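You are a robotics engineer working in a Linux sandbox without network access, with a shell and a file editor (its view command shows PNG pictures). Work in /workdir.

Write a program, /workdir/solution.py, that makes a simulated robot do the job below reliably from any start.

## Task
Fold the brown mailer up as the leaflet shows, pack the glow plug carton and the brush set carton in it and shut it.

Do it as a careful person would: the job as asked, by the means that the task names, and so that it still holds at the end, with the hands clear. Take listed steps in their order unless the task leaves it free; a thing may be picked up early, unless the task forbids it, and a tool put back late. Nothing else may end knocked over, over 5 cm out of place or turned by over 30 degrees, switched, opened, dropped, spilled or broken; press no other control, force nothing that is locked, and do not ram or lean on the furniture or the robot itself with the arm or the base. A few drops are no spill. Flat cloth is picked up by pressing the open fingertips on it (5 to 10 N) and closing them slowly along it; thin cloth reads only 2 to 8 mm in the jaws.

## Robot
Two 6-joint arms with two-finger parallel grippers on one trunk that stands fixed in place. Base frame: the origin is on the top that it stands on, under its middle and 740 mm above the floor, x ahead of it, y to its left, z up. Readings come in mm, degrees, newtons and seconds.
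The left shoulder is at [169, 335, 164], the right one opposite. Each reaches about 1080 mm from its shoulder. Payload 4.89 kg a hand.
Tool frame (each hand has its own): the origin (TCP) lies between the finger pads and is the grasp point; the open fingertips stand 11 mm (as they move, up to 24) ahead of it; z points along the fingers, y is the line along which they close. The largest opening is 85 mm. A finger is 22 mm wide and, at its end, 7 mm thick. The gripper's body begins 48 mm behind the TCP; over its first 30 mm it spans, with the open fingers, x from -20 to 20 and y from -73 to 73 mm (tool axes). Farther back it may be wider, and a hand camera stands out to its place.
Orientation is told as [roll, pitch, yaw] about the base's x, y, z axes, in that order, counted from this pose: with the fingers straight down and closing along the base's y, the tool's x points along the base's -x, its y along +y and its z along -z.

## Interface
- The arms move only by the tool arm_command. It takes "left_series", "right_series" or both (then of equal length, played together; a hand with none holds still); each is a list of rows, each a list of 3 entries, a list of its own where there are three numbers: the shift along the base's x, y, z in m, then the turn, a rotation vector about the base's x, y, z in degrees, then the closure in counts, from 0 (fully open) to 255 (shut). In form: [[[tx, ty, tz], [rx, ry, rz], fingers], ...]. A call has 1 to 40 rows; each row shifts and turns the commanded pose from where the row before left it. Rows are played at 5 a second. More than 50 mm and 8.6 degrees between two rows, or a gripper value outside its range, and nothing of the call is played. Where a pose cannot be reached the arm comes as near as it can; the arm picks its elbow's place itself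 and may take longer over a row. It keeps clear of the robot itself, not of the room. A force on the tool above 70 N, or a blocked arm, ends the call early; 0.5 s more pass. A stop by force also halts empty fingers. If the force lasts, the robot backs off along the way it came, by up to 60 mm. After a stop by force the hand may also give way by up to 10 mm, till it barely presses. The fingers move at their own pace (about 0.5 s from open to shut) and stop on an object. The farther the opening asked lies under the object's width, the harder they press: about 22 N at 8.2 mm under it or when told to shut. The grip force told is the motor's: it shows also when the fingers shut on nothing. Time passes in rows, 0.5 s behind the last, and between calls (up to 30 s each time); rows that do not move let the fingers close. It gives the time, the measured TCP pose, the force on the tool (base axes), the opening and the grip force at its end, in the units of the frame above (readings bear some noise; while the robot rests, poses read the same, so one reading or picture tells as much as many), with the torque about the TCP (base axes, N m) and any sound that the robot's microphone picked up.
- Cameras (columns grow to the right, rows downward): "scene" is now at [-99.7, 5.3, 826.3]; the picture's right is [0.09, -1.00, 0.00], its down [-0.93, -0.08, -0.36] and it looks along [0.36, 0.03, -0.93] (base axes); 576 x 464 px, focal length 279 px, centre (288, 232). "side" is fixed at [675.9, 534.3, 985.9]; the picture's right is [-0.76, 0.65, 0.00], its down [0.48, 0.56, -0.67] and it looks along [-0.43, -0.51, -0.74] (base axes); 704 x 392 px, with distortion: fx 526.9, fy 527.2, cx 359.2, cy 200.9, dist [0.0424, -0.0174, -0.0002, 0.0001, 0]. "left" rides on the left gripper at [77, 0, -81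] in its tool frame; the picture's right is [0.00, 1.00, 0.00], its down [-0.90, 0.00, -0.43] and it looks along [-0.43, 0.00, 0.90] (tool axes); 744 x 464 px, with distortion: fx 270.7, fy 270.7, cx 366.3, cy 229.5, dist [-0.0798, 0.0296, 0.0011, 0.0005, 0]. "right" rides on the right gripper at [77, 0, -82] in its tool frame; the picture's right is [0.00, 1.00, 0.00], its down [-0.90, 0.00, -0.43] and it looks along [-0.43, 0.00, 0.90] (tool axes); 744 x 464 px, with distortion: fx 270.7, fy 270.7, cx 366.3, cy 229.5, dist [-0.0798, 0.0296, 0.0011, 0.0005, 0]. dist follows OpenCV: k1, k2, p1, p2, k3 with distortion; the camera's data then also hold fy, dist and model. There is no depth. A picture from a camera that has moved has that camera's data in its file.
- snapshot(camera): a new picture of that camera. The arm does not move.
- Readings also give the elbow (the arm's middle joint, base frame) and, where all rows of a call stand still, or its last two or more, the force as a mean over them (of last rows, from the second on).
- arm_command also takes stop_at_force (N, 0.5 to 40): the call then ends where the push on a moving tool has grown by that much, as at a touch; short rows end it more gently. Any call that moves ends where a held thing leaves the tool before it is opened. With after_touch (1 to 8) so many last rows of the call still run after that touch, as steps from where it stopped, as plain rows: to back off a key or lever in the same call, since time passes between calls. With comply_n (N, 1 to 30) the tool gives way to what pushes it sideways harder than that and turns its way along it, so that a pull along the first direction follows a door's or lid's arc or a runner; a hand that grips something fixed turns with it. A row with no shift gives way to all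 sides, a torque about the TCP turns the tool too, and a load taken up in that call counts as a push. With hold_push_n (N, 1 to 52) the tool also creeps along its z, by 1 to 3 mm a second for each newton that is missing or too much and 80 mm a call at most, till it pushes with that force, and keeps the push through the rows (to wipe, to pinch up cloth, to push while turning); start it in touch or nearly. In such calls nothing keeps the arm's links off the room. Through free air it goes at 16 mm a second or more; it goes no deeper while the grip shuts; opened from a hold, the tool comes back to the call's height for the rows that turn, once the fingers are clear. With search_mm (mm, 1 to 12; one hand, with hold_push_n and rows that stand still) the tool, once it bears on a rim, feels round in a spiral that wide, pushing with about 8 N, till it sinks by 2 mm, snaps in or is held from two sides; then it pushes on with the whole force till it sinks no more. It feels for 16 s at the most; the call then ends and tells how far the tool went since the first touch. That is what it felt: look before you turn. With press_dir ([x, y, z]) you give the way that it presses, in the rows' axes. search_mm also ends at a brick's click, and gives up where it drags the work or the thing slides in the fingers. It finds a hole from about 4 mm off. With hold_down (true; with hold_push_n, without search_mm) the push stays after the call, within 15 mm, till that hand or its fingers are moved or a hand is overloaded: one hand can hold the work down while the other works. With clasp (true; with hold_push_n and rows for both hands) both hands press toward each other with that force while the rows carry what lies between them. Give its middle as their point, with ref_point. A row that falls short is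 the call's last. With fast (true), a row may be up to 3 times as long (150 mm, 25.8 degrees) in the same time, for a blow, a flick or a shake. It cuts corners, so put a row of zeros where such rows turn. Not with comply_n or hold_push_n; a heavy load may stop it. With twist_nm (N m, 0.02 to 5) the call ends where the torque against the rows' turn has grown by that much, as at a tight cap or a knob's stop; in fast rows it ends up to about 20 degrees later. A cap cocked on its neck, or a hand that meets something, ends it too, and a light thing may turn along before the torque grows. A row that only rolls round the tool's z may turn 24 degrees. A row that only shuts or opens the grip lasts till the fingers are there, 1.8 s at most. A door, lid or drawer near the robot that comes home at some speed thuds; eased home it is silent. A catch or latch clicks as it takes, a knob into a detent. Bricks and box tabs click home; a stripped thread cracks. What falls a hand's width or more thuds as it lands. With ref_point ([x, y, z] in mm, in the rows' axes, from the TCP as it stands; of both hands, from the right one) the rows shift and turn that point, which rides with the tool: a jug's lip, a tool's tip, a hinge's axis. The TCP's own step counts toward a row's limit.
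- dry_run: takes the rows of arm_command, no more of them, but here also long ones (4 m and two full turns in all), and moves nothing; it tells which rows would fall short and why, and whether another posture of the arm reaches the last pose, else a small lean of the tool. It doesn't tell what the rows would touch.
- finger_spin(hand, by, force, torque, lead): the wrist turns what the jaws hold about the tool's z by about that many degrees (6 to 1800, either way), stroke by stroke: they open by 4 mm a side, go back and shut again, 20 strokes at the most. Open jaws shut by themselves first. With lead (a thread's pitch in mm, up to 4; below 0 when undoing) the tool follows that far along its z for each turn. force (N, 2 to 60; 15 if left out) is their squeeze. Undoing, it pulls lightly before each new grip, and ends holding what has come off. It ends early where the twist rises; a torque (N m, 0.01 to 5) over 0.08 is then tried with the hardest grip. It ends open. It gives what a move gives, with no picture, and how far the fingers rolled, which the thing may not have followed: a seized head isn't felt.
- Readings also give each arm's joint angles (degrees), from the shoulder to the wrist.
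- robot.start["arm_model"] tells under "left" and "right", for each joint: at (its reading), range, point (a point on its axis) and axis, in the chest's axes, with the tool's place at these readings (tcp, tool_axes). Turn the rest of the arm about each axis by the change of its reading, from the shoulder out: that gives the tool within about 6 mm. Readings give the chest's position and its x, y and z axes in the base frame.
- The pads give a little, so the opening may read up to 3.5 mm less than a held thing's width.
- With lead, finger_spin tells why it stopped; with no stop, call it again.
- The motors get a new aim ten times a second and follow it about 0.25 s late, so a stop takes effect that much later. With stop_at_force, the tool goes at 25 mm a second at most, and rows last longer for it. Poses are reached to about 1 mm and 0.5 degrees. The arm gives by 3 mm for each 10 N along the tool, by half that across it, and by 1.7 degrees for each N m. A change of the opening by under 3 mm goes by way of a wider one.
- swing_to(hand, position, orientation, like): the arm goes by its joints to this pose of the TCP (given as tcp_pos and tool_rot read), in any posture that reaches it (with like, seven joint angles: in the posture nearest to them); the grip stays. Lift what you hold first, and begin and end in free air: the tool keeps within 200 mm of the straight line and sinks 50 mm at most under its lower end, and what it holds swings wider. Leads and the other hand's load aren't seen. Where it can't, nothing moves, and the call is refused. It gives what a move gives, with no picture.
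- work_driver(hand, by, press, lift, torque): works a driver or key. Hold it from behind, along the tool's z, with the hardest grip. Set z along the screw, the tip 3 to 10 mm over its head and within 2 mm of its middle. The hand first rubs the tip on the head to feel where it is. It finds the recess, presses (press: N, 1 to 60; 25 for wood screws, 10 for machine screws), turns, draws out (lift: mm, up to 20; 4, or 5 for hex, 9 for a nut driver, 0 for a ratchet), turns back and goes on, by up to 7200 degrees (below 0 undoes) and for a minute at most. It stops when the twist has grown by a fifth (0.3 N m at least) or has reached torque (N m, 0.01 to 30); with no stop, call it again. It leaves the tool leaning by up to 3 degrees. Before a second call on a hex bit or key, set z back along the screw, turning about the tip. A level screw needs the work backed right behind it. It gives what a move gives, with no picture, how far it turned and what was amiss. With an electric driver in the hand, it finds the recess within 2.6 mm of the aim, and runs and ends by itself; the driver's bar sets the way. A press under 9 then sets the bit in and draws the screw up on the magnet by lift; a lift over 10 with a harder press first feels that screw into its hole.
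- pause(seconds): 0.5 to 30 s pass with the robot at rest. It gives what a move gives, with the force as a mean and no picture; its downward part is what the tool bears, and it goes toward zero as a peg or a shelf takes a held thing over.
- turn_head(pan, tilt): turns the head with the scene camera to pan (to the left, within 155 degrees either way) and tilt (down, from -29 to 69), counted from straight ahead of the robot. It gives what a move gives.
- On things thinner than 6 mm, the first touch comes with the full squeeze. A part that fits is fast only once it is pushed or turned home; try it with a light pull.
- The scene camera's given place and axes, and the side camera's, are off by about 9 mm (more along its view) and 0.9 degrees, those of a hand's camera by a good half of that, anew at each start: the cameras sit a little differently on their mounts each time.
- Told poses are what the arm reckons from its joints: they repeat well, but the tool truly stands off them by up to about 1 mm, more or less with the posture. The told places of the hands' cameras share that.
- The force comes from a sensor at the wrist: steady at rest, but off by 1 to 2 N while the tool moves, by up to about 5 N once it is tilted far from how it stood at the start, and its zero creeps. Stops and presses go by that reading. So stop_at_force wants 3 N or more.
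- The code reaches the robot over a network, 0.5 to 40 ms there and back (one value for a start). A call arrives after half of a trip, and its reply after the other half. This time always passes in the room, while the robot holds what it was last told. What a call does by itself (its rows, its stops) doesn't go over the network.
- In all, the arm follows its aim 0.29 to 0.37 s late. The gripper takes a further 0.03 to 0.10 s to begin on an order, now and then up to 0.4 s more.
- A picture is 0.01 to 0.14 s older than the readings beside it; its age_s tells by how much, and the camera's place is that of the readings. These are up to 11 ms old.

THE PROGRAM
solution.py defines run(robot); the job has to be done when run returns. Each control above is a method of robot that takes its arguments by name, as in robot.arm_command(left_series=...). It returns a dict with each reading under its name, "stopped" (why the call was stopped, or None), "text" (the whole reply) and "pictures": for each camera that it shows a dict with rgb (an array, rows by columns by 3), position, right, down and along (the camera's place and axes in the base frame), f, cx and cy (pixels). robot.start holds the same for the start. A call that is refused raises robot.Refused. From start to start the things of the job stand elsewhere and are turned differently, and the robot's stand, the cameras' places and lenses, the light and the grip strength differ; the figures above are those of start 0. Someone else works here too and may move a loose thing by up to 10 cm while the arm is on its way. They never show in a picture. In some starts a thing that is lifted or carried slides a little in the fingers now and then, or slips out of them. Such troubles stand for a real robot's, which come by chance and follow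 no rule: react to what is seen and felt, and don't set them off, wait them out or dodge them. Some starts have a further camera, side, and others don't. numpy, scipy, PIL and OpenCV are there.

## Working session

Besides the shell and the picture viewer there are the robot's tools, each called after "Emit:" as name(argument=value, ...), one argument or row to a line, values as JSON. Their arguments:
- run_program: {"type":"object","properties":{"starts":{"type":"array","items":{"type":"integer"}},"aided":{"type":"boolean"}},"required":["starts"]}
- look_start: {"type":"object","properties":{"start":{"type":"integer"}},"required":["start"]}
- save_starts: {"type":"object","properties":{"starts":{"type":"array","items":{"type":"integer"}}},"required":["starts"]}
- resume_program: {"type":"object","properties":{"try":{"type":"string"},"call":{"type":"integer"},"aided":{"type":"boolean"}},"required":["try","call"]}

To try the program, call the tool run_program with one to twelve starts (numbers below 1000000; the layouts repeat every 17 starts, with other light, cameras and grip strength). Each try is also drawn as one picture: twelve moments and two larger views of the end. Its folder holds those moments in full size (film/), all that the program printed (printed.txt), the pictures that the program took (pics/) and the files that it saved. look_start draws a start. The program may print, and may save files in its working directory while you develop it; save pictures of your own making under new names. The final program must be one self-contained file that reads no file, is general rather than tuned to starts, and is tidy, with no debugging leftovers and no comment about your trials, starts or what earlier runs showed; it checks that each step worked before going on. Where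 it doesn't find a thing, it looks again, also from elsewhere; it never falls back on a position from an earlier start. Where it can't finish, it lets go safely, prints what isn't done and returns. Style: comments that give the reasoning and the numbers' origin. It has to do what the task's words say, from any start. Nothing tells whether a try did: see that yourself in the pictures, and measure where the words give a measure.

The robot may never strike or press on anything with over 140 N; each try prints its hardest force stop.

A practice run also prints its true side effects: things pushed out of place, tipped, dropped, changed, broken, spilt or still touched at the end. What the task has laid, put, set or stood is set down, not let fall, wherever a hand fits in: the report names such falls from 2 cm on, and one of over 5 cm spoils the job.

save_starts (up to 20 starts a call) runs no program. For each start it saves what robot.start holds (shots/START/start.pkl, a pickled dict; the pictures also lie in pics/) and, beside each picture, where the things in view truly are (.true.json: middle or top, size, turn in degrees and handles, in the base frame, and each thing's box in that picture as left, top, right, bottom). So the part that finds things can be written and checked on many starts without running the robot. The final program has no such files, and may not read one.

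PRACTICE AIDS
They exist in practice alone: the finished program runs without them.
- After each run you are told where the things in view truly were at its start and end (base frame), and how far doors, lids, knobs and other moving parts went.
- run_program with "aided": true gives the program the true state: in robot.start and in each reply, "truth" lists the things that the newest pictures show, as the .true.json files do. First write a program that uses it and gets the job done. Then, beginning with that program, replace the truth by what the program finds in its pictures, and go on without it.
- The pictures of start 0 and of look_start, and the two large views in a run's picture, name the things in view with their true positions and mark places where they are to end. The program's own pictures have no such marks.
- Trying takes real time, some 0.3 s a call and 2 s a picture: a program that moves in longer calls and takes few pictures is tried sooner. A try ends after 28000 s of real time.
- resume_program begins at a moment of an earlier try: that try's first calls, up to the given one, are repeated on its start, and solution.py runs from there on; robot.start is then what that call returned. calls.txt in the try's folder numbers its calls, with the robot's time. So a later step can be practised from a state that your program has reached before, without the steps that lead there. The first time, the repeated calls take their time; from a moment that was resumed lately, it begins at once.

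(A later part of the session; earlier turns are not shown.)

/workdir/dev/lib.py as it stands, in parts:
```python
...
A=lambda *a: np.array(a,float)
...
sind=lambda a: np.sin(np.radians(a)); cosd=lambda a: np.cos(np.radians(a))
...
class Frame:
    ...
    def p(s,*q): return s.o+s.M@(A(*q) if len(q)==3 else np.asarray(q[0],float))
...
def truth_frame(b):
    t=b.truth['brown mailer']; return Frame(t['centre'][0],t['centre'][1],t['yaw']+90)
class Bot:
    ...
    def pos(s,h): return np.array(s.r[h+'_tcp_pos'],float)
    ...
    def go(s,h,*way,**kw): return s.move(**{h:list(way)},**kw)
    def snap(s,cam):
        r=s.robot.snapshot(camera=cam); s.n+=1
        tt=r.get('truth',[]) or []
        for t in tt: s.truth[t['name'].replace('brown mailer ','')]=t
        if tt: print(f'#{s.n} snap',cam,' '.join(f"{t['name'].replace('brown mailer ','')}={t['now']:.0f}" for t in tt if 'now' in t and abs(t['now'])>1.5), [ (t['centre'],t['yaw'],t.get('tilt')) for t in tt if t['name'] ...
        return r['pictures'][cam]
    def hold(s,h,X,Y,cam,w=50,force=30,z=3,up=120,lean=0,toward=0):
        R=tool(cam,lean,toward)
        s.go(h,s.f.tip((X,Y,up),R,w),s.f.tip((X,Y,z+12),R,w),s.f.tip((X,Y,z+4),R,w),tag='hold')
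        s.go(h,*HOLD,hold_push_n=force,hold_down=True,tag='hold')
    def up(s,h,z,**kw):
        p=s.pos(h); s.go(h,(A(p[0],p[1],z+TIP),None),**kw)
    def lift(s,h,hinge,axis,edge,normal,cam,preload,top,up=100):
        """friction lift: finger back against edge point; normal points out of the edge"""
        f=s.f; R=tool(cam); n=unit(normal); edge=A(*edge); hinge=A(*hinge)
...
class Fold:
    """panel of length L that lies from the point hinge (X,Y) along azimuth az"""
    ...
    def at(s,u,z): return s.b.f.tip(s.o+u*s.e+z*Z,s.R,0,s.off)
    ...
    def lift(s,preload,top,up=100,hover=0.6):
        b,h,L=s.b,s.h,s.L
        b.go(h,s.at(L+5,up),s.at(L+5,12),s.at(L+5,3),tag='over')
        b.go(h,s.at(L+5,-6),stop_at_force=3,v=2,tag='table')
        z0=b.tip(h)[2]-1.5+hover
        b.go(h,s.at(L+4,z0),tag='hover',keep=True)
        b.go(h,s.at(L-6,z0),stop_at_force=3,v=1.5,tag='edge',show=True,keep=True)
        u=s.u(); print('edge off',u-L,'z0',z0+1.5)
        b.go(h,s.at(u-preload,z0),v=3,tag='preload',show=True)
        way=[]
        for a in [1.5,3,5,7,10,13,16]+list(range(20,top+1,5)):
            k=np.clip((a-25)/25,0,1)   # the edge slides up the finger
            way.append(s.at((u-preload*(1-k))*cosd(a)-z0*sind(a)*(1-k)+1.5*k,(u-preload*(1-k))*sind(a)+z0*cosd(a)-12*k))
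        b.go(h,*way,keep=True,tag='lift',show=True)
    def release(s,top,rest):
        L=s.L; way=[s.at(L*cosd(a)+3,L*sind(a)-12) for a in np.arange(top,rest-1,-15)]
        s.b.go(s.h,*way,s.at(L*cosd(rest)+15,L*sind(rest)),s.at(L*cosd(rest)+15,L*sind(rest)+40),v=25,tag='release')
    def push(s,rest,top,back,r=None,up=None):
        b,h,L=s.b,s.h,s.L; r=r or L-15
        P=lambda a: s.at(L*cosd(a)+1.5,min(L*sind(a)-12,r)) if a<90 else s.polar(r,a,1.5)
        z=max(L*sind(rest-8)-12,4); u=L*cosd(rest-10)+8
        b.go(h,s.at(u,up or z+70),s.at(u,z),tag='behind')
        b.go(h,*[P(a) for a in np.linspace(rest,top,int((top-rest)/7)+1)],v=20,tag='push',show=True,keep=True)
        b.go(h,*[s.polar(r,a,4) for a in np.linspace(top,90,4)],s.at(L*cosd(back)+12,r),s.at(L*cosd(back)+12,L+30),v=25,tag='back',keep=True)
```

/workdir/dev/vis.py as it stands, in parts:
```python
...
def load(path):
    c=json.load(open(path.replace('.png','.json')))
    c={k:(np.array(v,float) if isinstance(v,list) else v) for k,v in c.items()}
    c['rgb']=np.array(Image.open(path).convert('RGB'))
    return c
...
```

View /workdir/runs/013_start12/film.png

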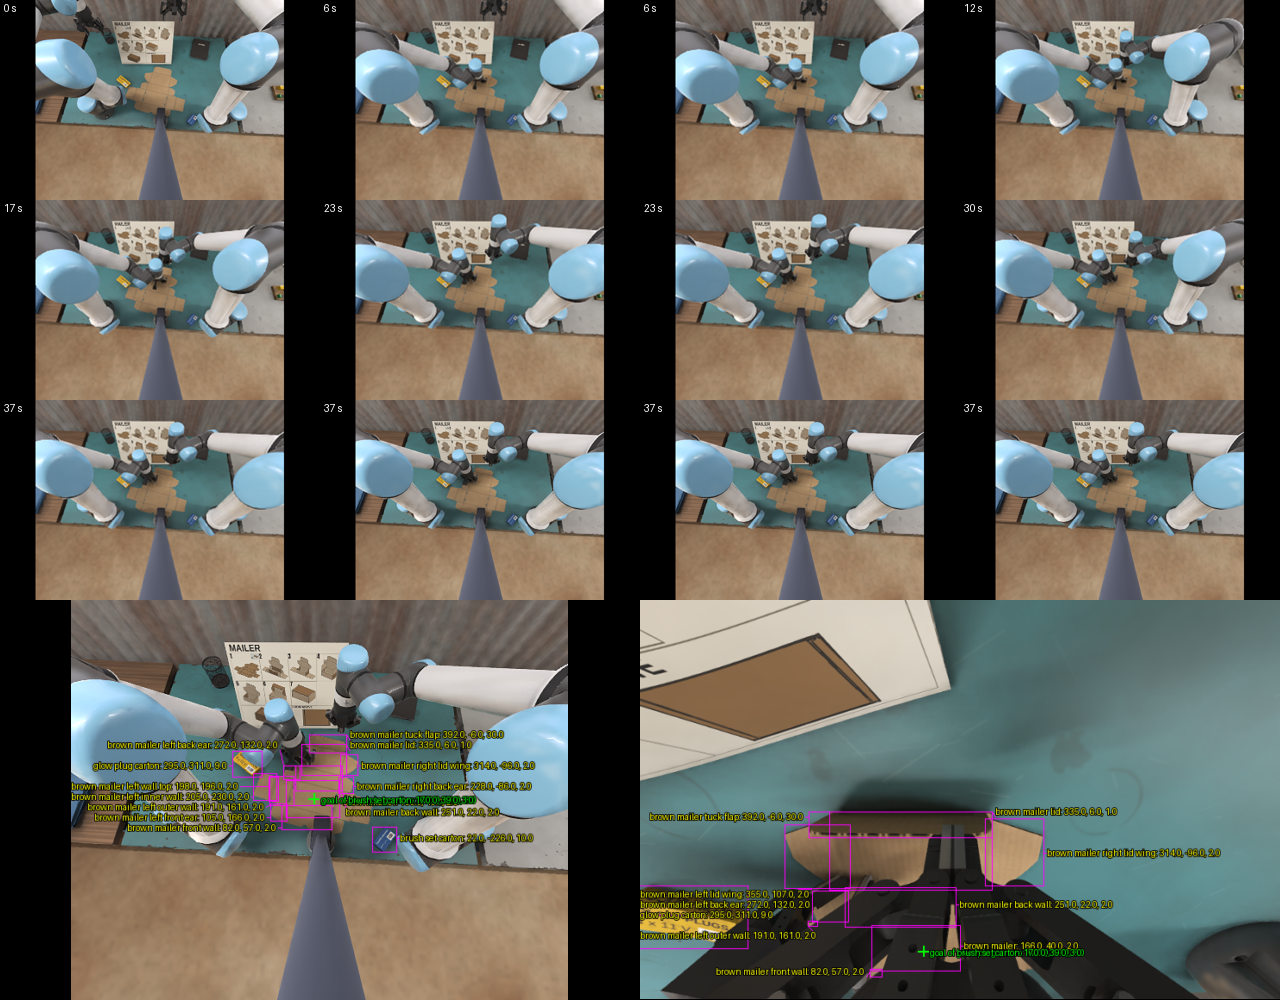

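```bash
cd /workdir; tail -3 runs/013_start12/calls.txt | cut -c1-150; python3 - <<'E'
import re
s=open('dev/lib.py').read()
s=s.replace("""        p=s.pos(h); s.go(h,(A(p[0],p[1],z+TIP),None),**kw)""","""        p=s.pos(h)
        for i in range(2):
            if not s.go(h,(A(p[0],p[1],z+TIP),None),**kw)['stopped']: break""")
s=s.replace("hold_push_n=force,hold_down=True,tag='hold')","hold_push_n=force,hold_down=True,press_dir=[0,0,-1],tag='hold',show=True)")
s=s.replace("""            k=np.clip((a-25)/25,0,1)   # the edge slides up the finger
            way.append(s.at((u-preload*(1-k))*cosd(a)-z0*sind(a)*(1-k)+1.5*k,(u-preload*(1-k))*sind(a)+z0*cosd(a)-12*k))""",
"""            r=u-np.interp(a,[15,45,60],[preload,2,1]); drop=np.interp(a,[45,70],[0,10])
            way.append(s.at(r*cosd(a)+1.5*sind(a),r*sind(a)+z0*cosd(a)-drop))""")
s=s.replace("if ex and","if ex and").replace("def snap(s,cam):","def snap(s,cam='scene'):")
open('dev/lib.py','w').write(s)
E
cat > solution.py <<'E'
import sys; sys.path.insert(0,'/workdir/dev')
from lib import *
def run(robot):
    b=Bot(robot); f=b.f=truth_frame(b)
    b.up('left',100)
    b.hold('left',-42,-20,180,w=60)
    t=Fold(b,'right',(54,-55),0,173,True)
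    t.lift(4,85); 
    b.snap('side')
    t.release(85,40)
    b.snap('scene')
    b.up('left',100)
    b.hold('left',0,185,90,w=80)
    t=Fold(b,'right',(54,-40),0,171,True)
    t.push(40,135,70)
    b.snap('side')
    b.snap('scene')
E
```

```text
17 37.0 s arm_command
18 37.0 s snapshot
19 37.0 s snapshot
```

Emit:
resume_program(
  try="013_start12",
  call=25,
  aided=true,
)

```text
refused: call: 1 to 19 in that try
```

Emit:
resume_program(
  try="013_start12",
  call=19,
  aided=true,
)

```text
start 12: the program ran to its end; ended at 75 s after 20 calls; force stops 1, the hardest at 80 N; side effects: none; picture: runs/014_start12/film.png
truly, at the start (base frame, mm): brown mailer middle [168.0, 50.0, 2.0], turned -101.0 degrees; glow plug carton middle [295.0, 311.0, 9.0], turned -126.0 degrees; brown mailer inside top [172.0, 50.0, 3.0], turned -101.0 degrees; brush set carton middle [22.0, -226.0, 10.0], turned -38.0 degrees; leaflet middle [571.0, 148.0, 133.0], turned -87.0 degrees; pen pot middle [710.0, 500.0, 49.0], turned -90.0 degrees; brown mailer tuck flap middle [416.0, 2.0, 2.0], turned to -0.0 degrees (shut 90.0, open 0.0); brown mailer lid middle [337.0, 18.0, 2.0], turned to -0.0 degrees (shut 90.0, open 0.0); brown mailer right lid wing middle [317.0, -84.0, 2.0], turned to 0.0 degrees (shut 90.0, open 0.0); brown mailer left lid wing middle [356.0, 119.0, 2.0], turned to 0.0 degrees (shut 90.0, open 0.0); brown mailer left inner wall middle [206.0, 241.0, 2.0], turned to 0.0 degrees (shut 90.0, open 0.0); notebook middle [660.0, -320.0, 7.0], turned -102.0 degrees
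truly, at the end (base frame, mm): brown mailer middle [168.0, 43.0, 2.0], turned -101.0 degrees; glow plug carton middle [295.0, 311.0, 9.0], turned -126.0 degrees; brown mailer inside top [172.0, 42.0, 3.0], turned -101.0 degrees; brush set carton middle [22.0, -226.0, 10.0], turned -38.0 degrees; brown mailer left inner wall middle [206.0, 233.0, 2.0], turned to -0.0 degrees (shut 90.0, open 0.0); brown mailer left wall top middle [199.0, 199.0, 2.0], turned to -0.0 degrees (shut 90.0, open 0.0); brown mailer left outer wall middle [192.0, 164.0, 2.0], turned to 0.0 degrees (shut 90.0, open 0.0); brown mailer left back ear middle [273.0, 135.0, 2.0], turned to 0.3 degrees (shut 90.0, open 0.0); brown mailer left front ear middle [106.0, 168.0, 2.0], turned to 0.0 degrees (shut 90.0, open 0.0); brown mailer left lid wing middle [356.0, 111.0, 2.0], turned to 0.3 degrees (shut 90.0, open 0.0); brown mailer back wall middle [253.0, 26.0, 2.0], turned to 0.7 degrees (shut 90.0, open 0.0); brown mailer front wall middle [83.0, 59.0, 2.0], turned to 0.1 degrees (shut 90.0, open 0.0); brown mailer lid middle [336.0, 9.0, 2.0], turned to -1.1 degrees (shut 90.0, open 0.0); brown mailer right lid wing middle [316.0, -92.0, 2.0], turned to 1.2 degrees (shut 90.0, open 0.0); brown mailer right back ear middle [230.0, -83.0, 2.0], turned to 0.1 degrees (shut 90.0, open 0.0); brown mailer tuck flap middle [413.0, -6.0, 14.0], turned to 26.1 degrees (shut 90.0, open 0.0)
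truly, parts that move: brown mailer tuck flap turns from 90 (shut) to 0 (open) degrees: -0 at the start, -0 to 149.7 on the way, 26.1 at the end; brown mailer lid turns from 90 (shut) to 0 (open) degrees: -0 at the start, -1.5 to 0.1 on the way, -1.1 at the end; brown mailer right lid wing turns from 90 (shut) to 0 (open) degrees: 0 at the start, 0 to 1.3 on the way, 1.2 at the end; brown mailer left lid wing turns from 90 (shut) to 0 (open) degrees: 0 at the start, 0 to 0.3 on the way, 0.3 at the end; brown mailer left inner wall turns from 90 (shut) to 0 (open) degrees: 0 at the start, 0 to 0 on the way, -0 at the end; brown mailer back wall turns from 90 (shut) to 0 (open) degrees: -0 at the start, -0.1 to 0.9 on the way, 0.7 at the end; brown mailer left back ear turns from 90 (shut) to 0 (open) degrees: 0 at the start, 0 to 0.3 on the way, 0.3 at the end; brown mailer right back ear turns from 90 (shut) to 0 (open) degrees: 0 at the start, 0 to 0.1 on the way, 0.1 at the end
ow the measured one
#6 51s/19 hover r tip[242.3 -55.2   4.7] e[ 0.2 -0.2  0.1] F[ 0.7 -0.1  1. ] w0.0 j[  31   16  124  141   90 -138] stops so far: 1, the hardest at 80 N
#7 53s/21 edge r tip[232.1 -55.5   4.8] e[-0.  -0.6  0.2] F[1.4 0.1 2.3] w0.0 j[  32   16  125  141   90 -137] stops so far: 1, the hardest at 80 N
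edge off -5.8716652998968755 z0 4.575387300200553
#8 54s/23 preload r tip[228.4 -55.    4.7] e[0.3 0.1 0.1] F[ 1.3 -0.5  2.5] w0.0 j[  32   16  125  140   90 -137] stops so far: 1, the hardest at 80 N
#9 60s/30 lift r tip[ 81.1 -54.6 156.7] e[ 0.2  0.4 -0.6] F[ 0.5 -0.7  0.1] w0.0 j[  48   -7  121  114   90 -122] stops so far: 1, the hardest at 80 N
#10 snap side  [([168.0, 43.0, 2.0], -101.0, 0)]
#11 62s/37 release r tip[212.4 -54.9 153. ] e[-0.2  0.1  0.3] F[-0.4 -0.1 -0.4] w0.0 j[  34    0  115  116   90 -135] stops so far: 1, the hardest at 80 N
#12 snap scene tuck flap=26 [([168.0, 43.0, 2.0], -101.0, 0)]
#13 64s/40  l tip[-41.9 -21.8 104.4] e[-0.1  0.4 -0.8] F[-0.8 -0.1  0.1] w60.0 j[ 62  -6 131 124  90  50] stops so far: 1, the hardest at 80 N
#14 67s/43 hold l tip[  0.3 184.4  23. ] e[ 0.3 -0.6 16. ] F[-0.2  0.3  1.1] w80.0 j[ 21 -25 159 134  90 -80] left hand out of reach, approached as far as the arm can: row 14 (row 14: the arm would meet the robot's body; short by 7.0 mm and 0.0 degrees) | stops so far: 1, the hardest at 80 N
#15 68s/44 hold l tip[  0.2 184.9  22.1] e[-0.1  0.5 -0.9] F[-0.4  0.   0.9] w80.0 j[ 21 -24 159 134  90 -80] left hand out of reach, approached as far as the arm can: row 1 (row 1: the arm would meet the robot's body; short by 0.0 mm and 0.0 degrees) | stops so far: 1, the hardest at 80 N
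#16 69s/46 behind r tip[212.8 -54.4 152.9] e[ -8.3 -14.4  72.8] F[ 0.  -0.6 -0.3] w0.0 j[  34    0  115  116   90 -135] stops so far: 2, the hardest at 80 N | stopped in row 2 (left hand): the arm was blocked (arm near the robot's body); the commanded pose is now the measured one
#17 69s/46 push r tip[212.7 -54.6 153. ] e[257.  -14.6  40.1] F[ 0.1 -0.2 -0.2] w0.0 j[  34    0  115  116   90 -135] stops so far: 3, the hardest at 80 N | stopped in row 1 (left hand): the arm was blocked (arm near the robot's body); the commanded pose is now the measured one
#18 74s/51 back r tip[135.5 -40.3 202.2] e[-0.  -0.3 -0.3] F[ 0.3 -0.4 -0.1] w0.0 j[  43   -5  113  108   90 -126] stops so far: 3, the hardest at 80 N
#19 snap side tuck flap=26 [([168.0, 43.0, 2.0], -101.0, 0)]
#20 snap scene tuck flap=26 [([168.0, 43.0, 2.0], -101.0, 0)]
```

```bash
cd /workdir; head -7 runs/014_start12/log.txt | cut -c1-330
```

```text
#1 38s/1  l tip[135.   71.7  92.3] e[ -0.9   1.4 -10.5] F[-0.1  0.1  0.3] w46.4 j[ 28  -6 134 131  80  17] 
#2 41s/3 hold l tip[-42.3 -20.1   7.8] e[-0.2 -0.1  0.7] F[-0.6  0.6  0.7] w60.4 j[ 61   6 138 144  90  50] 
#3 43s/6 hold l tip[-41.8 -21.2   2.9] e[ 0.5 -1.1 -5.8] F[-5.2  1.9 29.1] w64.0 j[ 62   7 138 145  90  51] 
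#4 44s/8 over r tip[257.9 -53.8  47.1] e[14.2  0.9 42.6] F[ 0.2 -0.8  0.6] w0.0 j[  31   12  121  136   91 -138] stops so far: 1, the hardest at 80 N | stopped in row 4 (right hand): the force on the tool passed its limit at 80 N (the readings are from after the stop); the commanded pose is now the measured one
#5 50s/17 table r tip[245.6 -53.9   4. ] e[2.5 1.1 8.5] F[-0.1 -0.1  1.5] w0.0 j[  31   17  124  141   90 -137] stops so far: 1, the hardest at 80 N | stopped in row 27 (right hand): touch
#6 51s/19 hover r tip[242.3 -55.2   4.7] e[ 0.2 -0.2  0.1] F[ 0.7 -0.1  1. ] w0.0 j[  31   16  124  141   90 -138] stops so far: 1, the hardest at 80 N
#7 53s/21 edge r tip[232.1 -55.5   4.8] e[-0.  -0.6  0.2] F[1.4 0.1 2.3] w0.0 j[  32   16  125  141   90 -137] stops so far: 1, the hardest at 80 N
```

```bash
cd /workdir; python3 -c "
import pickle,numpy as np
for s in (12,):
    d=pickle.load(open(f'shots/{s}/start.pkl','rb'))
    for h in ('left','right'):
        m=d['arm_model'][h]
        print(h,{k:v for k,v in m.items() if k!='joints'})
        for j in m.get('joints',[]): print('  ',j)
for s in range(17):
    d=pickle.load(open(f'shots/{s}/start.pkl','rb')); print(s,d['left_tcp_pos'],d['left_tool_rot'],d['right_tcp_pos'],d['right_tool_rot'],d['chest position'],d['head pan, tilt'],d['pictures']['scene']['position'].round() if hasattr(d['pictures']['scene']['position'],'round') else d['pictures']['scene']['position'])
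"
```

```text
left {'at': [-20.82, -10.62, 0.0, 109.79, 99.22, 90.02, -21.0], 'range': [[-170.0, 170.0], [-95.0, 112.0], [0.0, 0.0], [2.0, 164.0], [-66.0, 273.0], [-170.0, 170.0], [-175.0, 175.0]], 'point': [[60.0, 420.0, 0.0], [109.0, 291.0, 0.0], [109.0, 291.0, 0.0], [-10.7, 385.6, 417.8], [351.0, 523.2, 355.3], [396.1, 404.4, 355.3], [489.7, 440.0, 255.4]], 'axis': [[0.0, 0.0, -1.0], [-0.3554, 0.9347, 0.0], [0.0, 0.0, 0.0], [-0.3554, 0.9347, 0.0], [0.3554, -0.9347, 0.0], [0.9347, 0.3554, 0.001], [-0.0008, -0.0006, 1.0]], 'slides': [False, False, False, False, False, False, False], 'tcp': [489.8, 440.1, 113.4], 'tool_axes': [[-1.0, 0.0032, -0.0008], [0.0032, 1.0, 0.0006], [0.0008, 0.0006, -1.0]]}
right {'at': [25.1, 16.66, 0.0, 72.47, 89.25, 90.03, 25.06], 'range': [[-170.0, 170.0], [-95.0, 112.0], [0.0, 0.0], [2.0, 164.0], [-66.0, 273.0], [-170.0, 170.0], [-175.0, 175.0]], 'point': [[60.0, -420.0, 0.0], [1.5, -295.0, 0.0], [1.5, -295.0, 0.0], [167.4, -362.0, 407.2], [522.3, -195.7, 413.1], [468.5, -80.7, 413.1], [559.2, -38.2, 313.3]], 'axis': [[0.0, 0.0, 1.0], [-0.4242, 0.9056, 0.0], [0.0, 0.0, 0.0], [-0.4242, 0.9056, 0.0], [0.4242, -0.9056, 0.0], [-0.9056, -0.4242, -0.0021], [0.0021, 0.0005, -1.0]], 'slides': [False, False, False, False, False, False, False], 'tcp': [559.5, -38.2, 171.3], 'tool_axes': [[-1.0, -0.0007, -0.0021], [-0.0007, 1.0, 0.0005], [0.0021, 0.0005, -1.0]]}
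0 [412.2, 654.9, 330.4] [-0.1, 0.0, 0.2] [549.2, -115.3, 336.4] [0.0, 0.0, 0.0] [-0.1, -0.0, 164.0] [5.0, 68.8] [-100.    5.  826.]
1 [402.7, 822.7, 234.3] [0.1, 0.0, 0.0] [530.5, -183.4, 295.8] [0.0, 0.0, -0.1] [0.1, 0.0, 164.0] [-0.4, 64.8] [-94.  -0. 831.]
2 [382.2, -67.3, 277.0] [0.0, 0.1, 0.1] [138.2, -785.2, 270.2] [-0.2, -0.1, 0.1] [0.0, -0.1, 163.9] [-13.9, 70.2] [-103.  -14.  825.]
3 [560.1, -25.6, 327.7] [-0.1, 0.0, 0.1] [175.1, -815.2, 300.4] [0.0, 0.0, 0.0] [-0.0, 0.0, 164.0] [-11.9, 71.7] [-105.  -12.  823.]
4 [392.3, 638.1, 408.7] [0.0, 0.0, 0.0] [405.9, -589.7, 359.6] [0.0, 0.0, 0.0] [-0.0, -0.2, 164.2] [0.8, 71.7] [-104.    1.  823.]
5 [277.4, 895.9, 338.4] [0.0, 0.0, 0.0] [474.4, -7.3, 325.6] [0.0, 0.0, 0.0] [0.1, 0.0, 164.0] [4.3, 71.7] [-104.    4.  823.]
6 [529.3, 185.4, 289.3] [0.0, 0.0, 0.0] [582.1, -245.3, 332.4] [0.0, 0.0, 0.0] [-0.0, 0.0, 164.0] [4.8, 61.3] [-89.   6. 835.]
7 [160.9, 801.9, 241.2] [0.0, 0.0, 0.0] [388.9, 3.1, 232.5] [0.0, 0.1, 0.2] [0.2, -0.1, 164.1] [7.4, 60.4] [-88.   9. 836.]
8 [643.4, 76.0, 269.4] [0.0, 0.0, 0.0] [291.5, -894.3, 315.1] [0.0, 0.0, 0.0] [-0.1, 0.1, 164.2] [4.8, 56.8] [-83.   6. 841.]
9 [560.2, -13.7, 316.5] [0.0, 0.0, 0.0] [152.0, -793.8, 242.5] [0.1, 0.0, 0.1] [-0.0, -0.0, 164.2] [-19.5, 68.8] [-103.  -20.  826.]
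10 [554.3, 85.4, 309.7] [0.0, 0.1, 0.0] [490.8, -543.2, 300.1] [0.1, -0.1, -0.2] [-0.0, -0.1, 164.0] [-6.0, 67.8] [-98.  -7. 827.]
11 [584.2, 126.7, 304.6] [0.0, 0.0, 0.0] [276.3, -732.2, 276.1] [0.0, 0.0, 0.0] [0.1, 0.0, 164.1] [-6.7, 68.2] [-99.  -7. 827.]
12 [489.8, 440.1, 277.3] [0.0, 0.0, -0.2] [559.3, -38.3, 335.2] [0.0, -0.1, 0.0] [0.1, 0.2, 164.2] [3.1, 71.7] [-104.    3.  823.]
13 [538.8, 156.4, 273.5] [0.0, 0.0, 0.0] [406.4, -641.1, 339.2] [0.0, 0.0, 0.0] [0.1, -0.0, 164.1] [-14.9, 67.4] [-100.  -16.  828.]
14 [561.1, -0.8, 306.7] [0.0, 0.0, 0.1] [163.6, -803.1, 262.5] [0.1, 0.1, 0.2] [0.0, 0.0, 164.0] [-2.2, 69.3] [-100.   -2.  826.]
15 [406.3, 603.7, 386.9] [0.0, 0.0, 0.0] [632.7, -225.6, 315.5] [0.1, 0.0, 0.0] [-0.1, -0.1, 164.1] [7.7, 61.7] [-90.  10. 834.]
16 [623.7, 447.7, 242.9] [0.0, 0.0, 0.0] [551.1, -106.1, 266.5] [0.0, 0.0, 0.1] [0.2, 0.0, 163.8] [-1.2, 68.4] [-99.  -1. 827.]
```

```bash
cd /workdir; cp dev/lib.py dev/lib_old.py; cat > dev/lib.py <<'E'
import numpy as np, time
from collections import namedtuple
from scipy.spatial.transform import Rotation as Rot
np.set_printoptions(precision=1,suppress=True,linewidth=200)
A=lambda *a: np.array(a,float)
Z=A(0,0,1); H=('left','right'); SIDE={'left':1,'right':-1}; OTHER={'left':'right','right':'left'}
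sind=lambda a: np.sin(np.radians(a)); cosd=lambda a: np.cos(np.radians(a))
atand=lambda y,x: np.degrees(np.arctan2(y,x))
wrap=lambda a: (a+180)%360-180
heading=lambda a: A(cosd(a),sind(a),0)
def unit(v): v=np.asarray(v,float); return v/np.linalg.norm(v)
def rot(ax,deg): return Rot.from_rotvec(unit(ax)*deg,degrees=True).as_matrix()
def tipd(w): return np.sqrt(57.15**2-(max(w,0)/2-5.6)**2)-33.25
def counts(w): return int(round(np.clip(255*(1-w/85.2),0,255)))
def tool(cam,lean):
    """cam: azimuth of the camera; lean: horizontal vector, degrees"""
    return Rot.from_rotvec(np.cross(Z,lean),degrees=True).as_matrix()@np.stack([heading(cam),heading(cam-90),-Z],1)
Pose=namedtuple('Pose','tcp cam lean w')
def untool(R):
    up=-R[:,2]; h=np.hypot(up[0],up[1]); lean=A(up[0],up[1],0)*(atand(h,up[2])/h if h>1e-9 else 0)
    x=Rot.from_rotvec(-np.cross(Z,lean),degrees=True).apply(R[:,0]); return atand(x[1],x[0]),lean
def ik(h,p):
    m=A(1,-SIDE[h],1); R=tool(p.cam,p.lean); tz=R[:,2]*m; tx=R[:,0]*m
    B=A(60,-420,164); W=p.tcp*m-242*tz; d=W-B; r=np.hypot(d[0],d[1])
    j1=atand(d[1],d[0])-np.degrees(np.arcsin(min(1,134/r))); u=heading(j1); a=heading(j1+90)
    v=unit(np.cross(tz,a)); w2=W-100*v; w1=w2-127*a; x,z=(w1-B)@u,(w1-B)[2]
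    j4=np.degrees(np.arccos(np.clip((x*x+z*z-425**2-392**2)/(2*425*392),-1,1)))
    j2=atand(x,z)-atand(392*sind(j4),425+392*cosd(j4)); j5=j2+j4-atand(-v[2],v@u)
    j7=atand(np.cross(-v,tx)@tz,-v@tx); E=B+425*(sind(j2)*u+cosd(j2)*Z); T=p.tcp*m; ty=np.cross(tz,tx); hw=max(p.w,0)/2
    caps={'base':(B-164*Z,B,70),'shoulder':(B,B+150*a,60),'upper':(B+138*a,E+138*a,52),'elbow':(E,E+150*a,58),'fore':(E+7*a,w1,42),
          'w1':(w1-10*a,w2,42),'w2':(w2-15*v,W,42),'w3':(W-15*tz,T-100*tz,42),'knuckle':(T-62*tz-(42+hw/4)*ty,T-62*tz+(42+hw/4)*ty,20),
          'cam':(T-90*tz+77*tx-10*ty,T-90*tz+77*tx+10*ty,20),'f1':(T+hw*ty+10*tz,T+(hw+15)*ty-35*tz,13),'f2':(T-hw*ty+10*tz,T-(hw+15)*ty-35*tz,13)}
    return A(j1,j2,j4,j5,np.degrees(np.arccos(-tz@a)),j7),{k:(c[0]*m,c[1]*m,c[2]) for k,c in caps.items()}
MAST={'foot':(A(0,0,0),A(0,0,50),45),'bracket':(A(-60,0,85),A(25,0,85),30),'pole':(A(-10,0,100),A(-100,0,800),22)}
def gap(c1,c2):
    t=np.linspace(0,1,12)[:,None]; best=(1e9,'')
    for n1,(a,b,r) in c1.items():
        P=a+t*(b-a)
        for n2,(c,d,s) in c2.items():
            k=np.clip((P-c)@(d-c)/((d-c)@(d-c)),0,1)[:,None]; g=np.linalg.norm(P-c-k*(d-c),axis=1).min()-r-s
            if g<best[0]: best=(round(g),n1+'-'+n2)
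    return best
class Frame:
    def __init__(s,x,y,ang): s.o=A(x,y,0); s.ang=ang; s.M=rot(Z,ang)
    def p(s,q): return s.o+s.M@np.asarray(q,float)
    def inv(s,P): return s.M.T@(np.asarray(P,float)-s.o)
    def tip(s,q,cam,w=0,lean=0,toward=0,off=(0,0)):
        cam=cam+s.ang; lean=lean*heading(toward+s.ang)
        return Pose(s.p(q)-tool(cam,lean)@A(off[0],off[1],tipd(w)),cam,lean,w)
def truth_frame(b):
    t=b.truth['brown mailer']; return Frame(t['centre'][0],t['centre'][1],t['yaw']+90)
class Bot:
    def __init__(s,robot):
        s.robot=robot; s.r=robot.start; s.cmd={}; s.n=0; s.t0=time.time(); s.f=Frame(0,0,0)
        s.truth={}; s.upd(); s.log=open('log.txt','w'); s.fresh={h:True for h in H}
        for h in H: s.cmd[h]=s.pose(h,0 if s.W(h)<3 or s.r[h+'_finger_force']>5 else s.W(h))
    def upd(s):
        for t in s.r.get('truth',[]) or []: s.truth[t['name'].replace('brown mailer ','')]=t
    def pos(s,h): return np.array(s.r[h+'_tcp_pos'],float)
    def R(s,h): return Rot.from_euler('xyz',s.r[h+'_tool_rot'],degrees=True).as_matrix()@np.diag([-1.,1,-1])
    def F(s,h): return np.array(s.r[h+'_force'],float)
    def W(s,h): return s.r[h+'_gripper_width']
    def pose(s,h,w): return Pose(s.pos(h),*untool(s.R(h)),w)
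    def tip(s,h,off=(0,0)): return s.f.inv(s.pos(h)+s.R(h)@A(off[0],off[1],tipd(s.W(h))))
    def rows(s,h,way,v,w):
        def unwrapped(p):
            j1=-SIDE[h]*ik(h,p)[0][0]; return p._replace(cam=j1+(p.cam-j1)%360)
        p=unwrapped(s.cmd[h]); out=[]; path=[]
        for q in map(unwrapped,way):
            n=int(max(1,np.ceil(np.linalg.norm(q.tcp-p.tcp)/v-1e-6),np.ceil(np.hypot(q.cam-p.cam,np.linalg.norm(q.lean-p.lean))/w-1e-6)))
            a=p
            for i in range(1,n+1):
                c=Pose(*[x+(y-x)*i/n for x,y in zip(p[:3],q[:3])],q.w)
                rv=Rot.from_matrix(tool(c.cam,c.lean)@tool(a.cam,a.lean).T).as_rotvec(degrees=True)
                out.append([((c.tcp-a.tcp)/1000).tolist(),rv.tolist(),counts(q.w)]); path.append(c); a=c
            p=q
        return out,path
    def go(s,h,*way,v=45,w=8.2,tag='',show=False,**kw):
        if s.fresh[h] or np.linalg.norm(s.F(h))<2: s.cmd[h]=s.pose(h,s.cmd[h].w)
        rows,path=s.rows(h,way,v,w)
        o=ik(OTHER[h],s.pose(OTHER[h],s.W(OTHER[h])))[1]; K=[ik(h,p) for p in path]
        g=min(gap(k[1],{**o,**MAST}) for k in K); el=max(k[0][2] for k in K); j7=max(abs(k[0][5]) for k in K)
        for i in range(0,len(rows),40):
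            s.r=s.robot.arm_command(**{h+'_series':rows[i:i+40]},**kw); s.n+=1
            if s.r['stopped']: break
        s.upd(); s.cmd[h]=path[-1]; ex=s.extra()
        s.fresh[h]=bool(s.r['stopped']) or 'hold_push_n' in kw or 'out of reach' in ex; s.fresh[OTHER[h]]=True
        line=f"#{s.n} {s.r['time']:.0f}s {tag} {h[0]} tip{s.tip(h)} e{s.f.M.T@(s.pos(h)-path[-1].tcp)} F{s.f.M.T@s.F(h)} w{s.W(h)} gap{g} el{el:.0f} j7 {j7:.0f} {ex}"
        print(line,file=s.log,flush=True)
        if show or (ex and 'touch' not in ex and 'left the tool' not in ex): print(line)
        if 'passed its limit' in ex or 'blocked' in ex: s.snap(); raise Exception('abort')
        return s.r
    def extra(s):
        return ' | '.join(l.replace('the force on the tool changed by as much as was asked; the commanded pose now lies on the row\'s line, as far along as the tool got','touch').replace('; the commanded pose is now the measured one','') for l in s.r['text'].split('\n') if not l.startswith(('time','left_','right_','chest','head pan','left joints','right joints','truth','stops so')))[:200]
    def snap(s,cam='scene'):
        r=s.robot.snapshot(camera=cam); s.n+=1
        tt=r.get('truth',[]) or []
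        for t in tt: s.truth[t['name'].replace('brown mailer ','')]=t
        if tt: print(f'#{s.n} snap',cam,' '.join(f"{t['name'].replace('brown mailer ','')}={t['now']:.0f}" for t in tt if 'now' in t and abs(t['now'])>1.5), [ (t['centre'],t['yaw'],t.get('tilt')) for t in tt if t['name']=='brown mailer'])
        if 'brown mailer' in s.truth: s.f=truth_frame(s)
        return r['pictures'][cam]
    def hold(s,h,X,Y,cam,w=60,force=30,z=3,up=120):
        s.go(h,s.f.tip((X,Y,up),cam,w),s.f.tip((X,Y,z+14),cam,w),s.f.tip((X,Y,z+4),cam,w),tag='hold')
        s.go(h,*[s.cmd[h]]*3,hold_push_n=force,hold_down=True,tag='hold')
    def up(s,h,z,**kw):
        p=s.pose(h,s.cmd[h].w); p=p._replace(tcp=A(p.tcp[0],p.tcp[1],z+24))
        for i in range(2):
            if not s.go(h,p,tag='up',**kw)['stopped']: break
    def slide(s,h,X,Y,z,cam,goal,up=120,w=50):
        f=s.f
        s.go(h,f.tip((X,Y,up),cam,w),f.tip((X,Y,z+50),cam,w),tag='over')
        s.go(h,f.tip((X,Y,z+4),cam,w),stop_at_force=5,tag='down')
        s.go(h,s.cmd[h]._replace(w=0),tag='pinch',show=True)
        n=int(abs(goal.ang-f.ang)/10)+1; z=s.tip(h)[2]
        s.go(h,*[Frame(*(f.o+(goal.o-f.o)*t)[:2],f.ang+(goal.ang-f.ang)*t).tip((X,Y,z),cam) for t in np.linspace(0,1,n+1)[1:]],v=20,w=5,tag='slide',show=True)
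        s.f=goal
        s.go(h,s.cmd[h]._replace(w=w),tag='open'); s.up(h,up)

class Fold:
    """panel of length L that lies from the point hinge (X,Y) along azimuth az"""
    def __init__(s,b,h,hinge,az,L,cam_out=False):
        s.b,s.h,s.L=b,h,L; s.o=A(hinge[0],hinge[1],1.5); s.e=heading(az)
        s.cam=az if cam_out else az+180; s.off=(-11 if cam_out else 11,0)
    def at(s,u,z): return s.b.f.tip(s.o+u*s.e+z*Z,s.cam,off=s.off)
    def polar(s,r,a,n=0): return s.at(r*cosd(a)+n*sind(a),r*sind(a)-n*cosd(a))
    def u(s): return (s.b.tip(s.h,s.off)-s.o)@s.e
    def lift(s,preload,top,up=100,hover=0.6,clear=6):
        b,h,L=s.b,s.h,s.L
        b.go(h,s.at(L+clear,up),s.at(L+clear,min(up,12)),tag='over')
        b.go(h,s.at(L+clear,-6),stop_at_force=3,v=3,tag='table')
        z0=b.tip(h)[2]-1.5+hover
        b.go(h,s.at(L+min(clear,6)-1,z0),tag='hover',v=10)
        b.go(h,s.at(L-8,z0),stop_at_force=3,v=1.5,tag='edge')
        u=s.u(); print('edge off %.1f z0 %.1f'%(u-L,z0+1.5))
        b.go(h,s.at(u-preload,z0),v=3,tag='preload',show=True)
        way=[]
        for a in [1.5,3,5,7,10,13,16]+list(range(20,top+1,5)):
            r=u-np.interp(a,[15,45,60],[preload,2,1]); drop=np.interp(a,[45,70],[0,10])
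            way.append(s.at(r*cosd(a)+1.5*sind(a),r*sind(a)+z0*cosd(a)-drop))
        b.go(h,*way,tag='lift',show=True)
    def release(s,top,rest):
        L=s.L; way=[s.at(L*cosd(a)+3,L*sind(a)-12) for a in np.arange(top,rest-1,-15)]
        s.b.go(s.h,*way,s.at(L*cosd(rest)+15,L*sind(rest)),s.at(L*cosd(rest)+15,L*sind(rest)+40),v=25,tag='release')
    def push(s,rest,top,back,r=None,up=None):
        b,h,L=s.b,s.h,s.L; r=r or L-15
        P=lambda a: s.at(L*cosd(a)+1.5,min(L*sind(a)-12,r)) if a<90 else s.polar(r,a,1.5)
        z=max(L*sind(rest-8)-12,4); u=L*cosd(rest-12)+10
        b.go(h,s.at(u,up or z+70),s.at(u,z),tag='behind')
        b.go(h,*[P(a) for a in np.linspace(rest,top,int((top-rest)/7)+1)],v=20,tag='push',show=True)
        b.go(h,*[s.polar(r,a,4) for a in np.linspace(top,90,4)],s.at(L*cosd(back)+12,r),s.at(L*cosd(back)+12,L+30),v=25,tag='back')
E
python3 - <<'E'
import sys; sys.path.insert(0,'dev')
from lib import *
print(ik('right',Pose(A(559.3,-38.3,335.2),180,A(0,0,0),0))[0])
print(ik('left',Pose(A(489.8,440.1,277.3),179.8,A(0,0,0),0))[0])
f=Frame(166,40,-11); print(ik('left',f.tip((0.3,184.4,23),90,80))[0])
f=Frame(168,50,-11); print(ik('left',f.tip((134.7,65,7.8),180,40,10,90))[0])
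for r in range(230,340,20): print(r,[round(ik('left',Pose(A(60+r,420,z+24),180,A(0,0,0),0))[0][2]) for z in (0,60,120,200)])
E
cat > solution.py <<'E'
import sys; sys.path.insert(0,'/workdir/dev')
from lib import *
def run(robot):
    b=Bot(robot); f=b.f=truth_frame(b)
    b.hold('left',135,0,180)
    t=Fold(b,'right',(224,0),0,58,True)
    t.lift(7,70); t.release(70,30)
    b.snap('side')
    b.up('left',30)
    b.hold('left',135,60,90,w=30,up=30)
    t=Fold(b,'right',(224,-55),0,58,True)
    t.push(30,160,80)
    b.up('left',120)
    b.go('left',f.tip((-42,100,150),180,60))
    b.snap('side')
    b.slide('right',225,-20,25,-90,Frame(180,-60,0))
    b.snap('scene')
    b.hold('left',-42,-20,180)
    t=Fold(b,'right',(54,-55),0,172,True)
    t.lift(4,85,clear=20); 
    b.snap('side')
    t.release(85,40)
    b.snap('scene')
    b.up('left',100)
    b.hold('left',0,185,90,w=80)
    t=Fold(b,'right',(54,-40),0,171,True)
    t.push(40,135,70)
    b.snap('side')
E
```

```text
[25.1 16.7 72.4 89.1 90.  25.1]
[-20.8 -10.6 109.8  99.2  90.  -21. ]
[ 21.3 -24.7 158.8 134.1  90.  -79.7]
[ 27.5   5.9 139.8 148.6  99.6  16.7]
230 [162, 154, 146, 135]
250 [159, 153, 145, 134]
270 [157, 150, 143, 132]
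290 [154, 148, 141, 131]
310 [151, 146, 139, 129]
330 [148, 143, 137, 127]
```

Emit:
run_program(
  starts=[12],
  aided=true,
)

```text
start 12: the program crashed; ended at 86 s after 45 calls; force stops 0; side effects: none; picture: runs/015_start12/film.png
truly, at the start (base frame, mm): brown mailer middle [168.0, 50.0, 2.0], turned -101.0 degrees; glow plug carton middle [295.0, 311.0, 9.0], turned -126.0 degrees; brown mailer inside top [172.0, 50.0, 3.0], turned -101.0 degrees; brush set carton middle [22.0, -226.0, 10.0], turned -38.0 degrees; leaflet middle [571.0, 148.0, 133.0], turned -87.0 degrees; pen pot middle [710.0, 500.0, 49.0], turned -90.0 degrees; brown mailer tuck flap middle [416.0, 2.0, 2.0], turned to -0.0 degrees (shut 90.0, open 0.0); brown mailer lid middle [337.0, 18.0, 2.0], turned to -0.0 degrees (shut 90.0, open 0.0); brown mailer right lid wing middle [317.0, -84.0, 2.0], turned to 0.0 degrees (shut 90.0, open 0.0); brown mailer left lid wing middle [356.0, 119.0, 2.0], turned to 0.0 degrees (shut 90.0, open 0.0); brown mailer left inner wall middle [206.0, 241.0, 2.0], turned to 0.0 degrees (shut 90.0, open 0.0); notebook middle [660.0, -320.0, 7.0], turned -102.0 degrees
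truly, at the end (base frame, mm): brown mailer middle [169.0, 51.0, 2.0], turned -101.0 degrees; glow plug carton middle [295.0, 311.0, 9.0], turned -126.0 degrees; brown mailer inside top [173.0, 50.0, 3.0], turned -101.0 degrees; brush set carton middle [22.0, -226.0, 10.0], turned -38.0 degrees; brown mailer left inner wall middle [207.0, 242.0, 2.0], turned to -0.0 degrees (shut 90.0, open 0.0); brown mailer left wall top middle [200.0, 207.0, 2.0], turned to -0.0 degrees (shut 90.0, open 0.0); brown mailer left outer wall middle [193.0, 172.0, 2.0], turned to 0.0 degrees (shut 90.0, open 0.0); brown mailer left front ear middle [107.0, 177.0, 2.0], turned to 0.0 degrees (shut 90.0, open 0.0); brown mailer left back ear middle [274.0, 143.0, 2.0], turned to 0.3 degrees (shut 90.0, open 0.0); brown mailer tuck flap middle [416.0, 1.0, 5.0], turned to 7.8 degrees (shut 90.0, open 0.0); brown mailer right lid wing middle [316.0, -84.0, 2.0], turned to 0.2 degrees (shut 90.0, open 0.0); brown mailer lid middle [337.0, 17.0, 2.0], turned to -0.3 degrees (shut 90.0, open 0.0); brown mailer left lid wing middle [357.0, 119.0, 2.0], turned to 0.4 degrees (shut 90.0, open 0.0); brown mailer front wall middle [84.0, 68.0, 2.0], turned to 0.0 degrees (shut 90.0, open 0.0); brown mailer back wall middle [254.0, 34.0, 2.0], turned to 0.2 degrees (shut 90.0, open 0.0); brown mailer right back ear middle [230.0, -75.0, 2.0], turned to 0.2 degrees (shut 90.0, open 0.0)
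truly, parts that move: brown mailer tuck flap turns from 90 (shut) to 0 (open) degrees: -0 at the start, -0 to 10.5 on the way, 7.8 at the end; brown mailer lid turns from 90 (shut) to 0 (open) degrees: -0 at the start, -0.3 to 0.2 on the way, -0.3 at the end; brown mailer right lid wing turns from 90 (shut) to 0 (open) degrees: 0 at the start, 0 to 0.2 on the way, 0.2 at the end; brown mailer left lid wing turns from 90 (shut) to 0 (open) degrees: 0 at the start, 0 to 0.4 on the way, 0.4 at the end; brown mailer left inner wall turns from 90 (shut) to 0 (open) degrees: 0 at the start, 0 to 0 on the way, -0 at the end; brown mailer back wall turns from 90 (shut) to 0 (open) degrees: -0 at the start, -0.1 to 0.2 on the way, 0.2 at the end; brown mailer left back ear turns from 90 (shut) to 0 (open) degrees: 0 at the start, 0 to 0.3 on the way, 0.3 at the end; brown mailer right back ear turns from 90 (shut) to 0 (open) degrees: 0 at the start, 0 to 0.2 on the way, 0.2 at the end
6 
#8 22s lift r tip[256.5  -0.1  46. ] e[ 0.1 -0.1 -0.1] F[ 0.4 -0.4 -0.3] w0.0 gap(10, 'w2-w3') el111 j7 136 
#10 snap side tuck flap=10 [([168.0, 51.0, 2.0], -101.0, 0)]
#16 37s push r tip[194.4 -54.9  18. ] e[-0.9  0.1  0.4] F[ 0.1 -0.5  0.2] w0.0 gap(34, 'knuckle-w3') el125 j7 140 
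#21 snap side tuck flap=10 [([168.0, 51.0, 2.0], -101.0, 0)]
#24 52s pinch r tip[225.1 -19.8  25.4] e[ 0.1  0.3 -0.5] F[ 0.1 -0.1  0.4] w0.0 gap(185, 'elbow-pole') el118 j7 42 
#25 54s slide r tip[256.9 -82.8  25.7] e[-0.6  0.5  0.3] F[0.1 0.2 0.2] w0.0 gap(189, 'elbow-pole') el124 j7 61 
#28 snap scene tuck flap=10 [([168.0, 51.0, 2.0], -101.0, 0)]
edge off -8.3 z0 4.5
#35 71s preload r tip[224.4 -55.4   4.9] e[-0.3 -0.4  0.4] F[ 1.3 -0.4  2.9] w0.0 gap(133, 'w2-w2') el124 j7 135 
#36 76s lift r tip[ 80.6 -55.  153.6] e[ 0.  -0.  -0.3] F[ 0.6 -0.3 -0.4] w0.0 gap(43, 'w3-w3') el123 j7 135 
#37 snap side  [([169.0, 51.0, 2.0], -101.0, 0)]
#39 snap scene tuck flap=8 [([169.0, 51.0, 2.0], -101.0, 0)]
#42 84s hold l tip[ -0.1 184.3  30.5] e[-0.1 -0.7 23.5] F[-0.6 -0.   1.1] w80.0 gap(55, 'f1-bracket') el161 j7 83 left hand out of reach, approached as far as the arm can: row 14 (row 14: the arm would meet the robot's body; short by 13.0 mm and 0.0 degrees)
#43 86s hold l tip[ -0.1 184.2  30.5] e[-0.1 -0.8 23.5] F[-0.2  0.2  1.5] w80.0 gap(195, 'shoulder-foot') el161 j7 83 left hand out of reach, approached as far as the arm can: row 1 (row 1: the arm would meet the robot's body; short by 24.0 mm and 0.0 degrees)
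#44 86s behind r tip[211.9 -53.8 151.8] e[-14.  -13.8  71.7] F[ 0.3  0.2 -0.3] w0.0 gap(196, 'elbow-pole') el117 j7 134 stopped in row 2 (left hand): the arm was blocked (arm near the robot's body)
#45 snap scene tuck flap=8 [([169.0, 51.0, 2.0], -101.0, 0)]
Traceback (most recent call last):
  File "solution.py", line 27, in run
    t.push(40,135,70)
    ~~~~~~^^^^^^^^^^^
  File "/workdir/dev/lib.py", line 148, in push
    b.go(h,s.at(u,up or z+70),s.at(u,z),tag='behind')
    ~~~~^^^^^^^^^^^^^^^^^^^^^^^^^^^^^^^^^^^^^^^^^^^^^
  File "/workdir/dev/lib.py", line 91, in go
    if 'passed its limit' in ex or 'blocked' in ex: s.snap(); raise Exception('abort')
                                                              ^^^^^^^^^^^^^^^^^^^^^^^^
Exception: abort
```

```bash
cd /workdir; head -8 runs/015_start12/log.txt | cut -c1-230; grep edge runs/015_start12/printed.txt; sed -n 28,33p runs/015_start12/log.txt | cut -c1-200
```

```text
#1 4s hold l tip[135.    0.2   7.6] e[-0.   0.2  0.5] F[ 0.4 -0.3  0.9] w60.4 gap(126, 'w3-cam') el128 j7 31 
#2 6s hold l tip[135.6  -0.4   3. ] e[ 0.6 -0.4 -4.8] F[-5.8  0.4 26.3] w63.2 gap(152, 'cam-bracket') el128 j7 31 
#3 11s over r tip[298.    0.2  13.9] e[-1.   0.2  0.4] F[ 0.1 -0.5  0.7] w0.0 gap(28, 'w2-w3') el109 j7 137 
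#4 13s table r tip[299.  -0.   1.] e[-0.1 -0.1  5.5] F[-0.4 -0.6  1.2] w0.0 gap(28, 'w2-w3') el110 j7 137 stopped in row 7 (right hand): touch
#5 14s hover r tip[297.7  -0.5   1.2] e[-0.1 -0.5 -0.4] F[ 0.1 -0.1  0.2] w0.0 gap(27, 'w2-w3') el110 j7 137 
#6 16s edge r tip[294.1   0.3   1.9] e[9.1 0.3 0.3] F[ 1.2 -0.3  0. ] w0.0 gap(20, 'w1-w3') el111 j7 136 stopped in row 6 (right hand): touch
#7 17s preload r tip[293.7  -0.    2.5] e[ 6.1 -0.2  0.9] F[16.1  1.   0. ] w0.0 gap(21, 'w2-w3') el111 j7 136 
#8 22s lift r tip[256.5  -0.1  46. ] e[ 0.1 -0.1 -0.1] F[ 0.4 -0.4 -0.3] w0.0 gap(10, 'w2-w3') el111 j7 136 
edge off 1.1 z0 1.6
edge off -8.3 z0 4.5
#31 64s over r tip[256.9 -55.3  13.7] e[ 0.1 -0.3  0.2] F[ 0.2 -0.4  0.5] w0.0 gap(158, 'w2-w3') el121 j7 138 
#32 66s table r tip[257.5 -55.1   3.9] e[ 0.3 -0.1  8.4] F[ 0.2 -0.5  1.6] w0.0 gap(156, 'w2-w2') el121 j7 138 stopped in row 6 (right hand): touch
#33 67s hover r tip[241.6 -55.4   5.1] e[-0.4 -0.4  0.6] F[ 1.2 -0.4  2.3] w0.0 gap(145, 'w2-w3') el122 j7 137 
#34 70s edge r tip[228.7 -55.2   5.2] e[-0.3 -0.3  0.7] F[1.4 0.4 2.7] w0.0 gap(136, 'w2-w2') el123 j7 137 
#35 71s preload r tip[224.4 -55.4   4.9] e[-0.3 -0.4  0.4] F[ 1.3 -0.4  2.9] w0.0 gap(133, 'w2-w2') el124 j7 135 
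#36 76s lift r tip[ 80.6 -55.  153.6] e[ 0.  -0.  -0.3] F[ 0.6 -0.3 -0.4] w0.0 gap(43, 'w3-w3') el123 j7 135 
```

```bash
cd /workdir; python3 - <<'E'
s=open('dev/lib.py').read()
i=s.index("    def lift(s,preload"); j=s.index("    def push(s,rest")
s=s[:i]+'''    def lift(s,preload,top,up=100,hover=-0.3,clear=6):
        b,h,L=s.b,s.h,s.L
        b.go(h,s.at(L+clear,up),s.at(L+clear,min(up,12)),tag='over')
        b.go(h,s.at(L+clear,-6),stop_at_force=3,v=3,tag='table')
        s.o[2]=b.tip(h)[2]+1.5; z0=-1.5+hover
        b.go(h,s.at(L+clear,z0),s.at(L-8,z0),stop_at_force=4,v=2,tag='edge')
        u=s.u(); print('edge off %.1f z0 %.1f'%(u-L,s.o[2]-1.5)); s.o+=(u-L)*s.e
        b.go(h,s.at(L-preload,z0-0.5),v=4,tag='preload',show=True)
        way=[s.polar(L-preload,a,1.5) for a in [3,7,12,18]+list(np.linspace(25,top,int((top-25)/7.5)+1))]
        b.go(h,*way,tag='lift',show=True)
        if np.linalg.norm(b.F(h))<3: b.snap(); raise Exception('slipped')
        b.go(h,s.polar(L+6,top,1.5),s.polar(L+25,top,1.5),tag='release')
'''+s[j:]
open('dev/lib.py','w').write(s)
s=open('solution.py').read()
s=s.replace("; t.release(70,30)","").replace("    t.release(85,40)\n","").replace("""    b.snap('side')
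    b.snap('scene')""","    b.snap('scene')")
open('solution.py','w').write(s)
E
```

```text
(no output)
```

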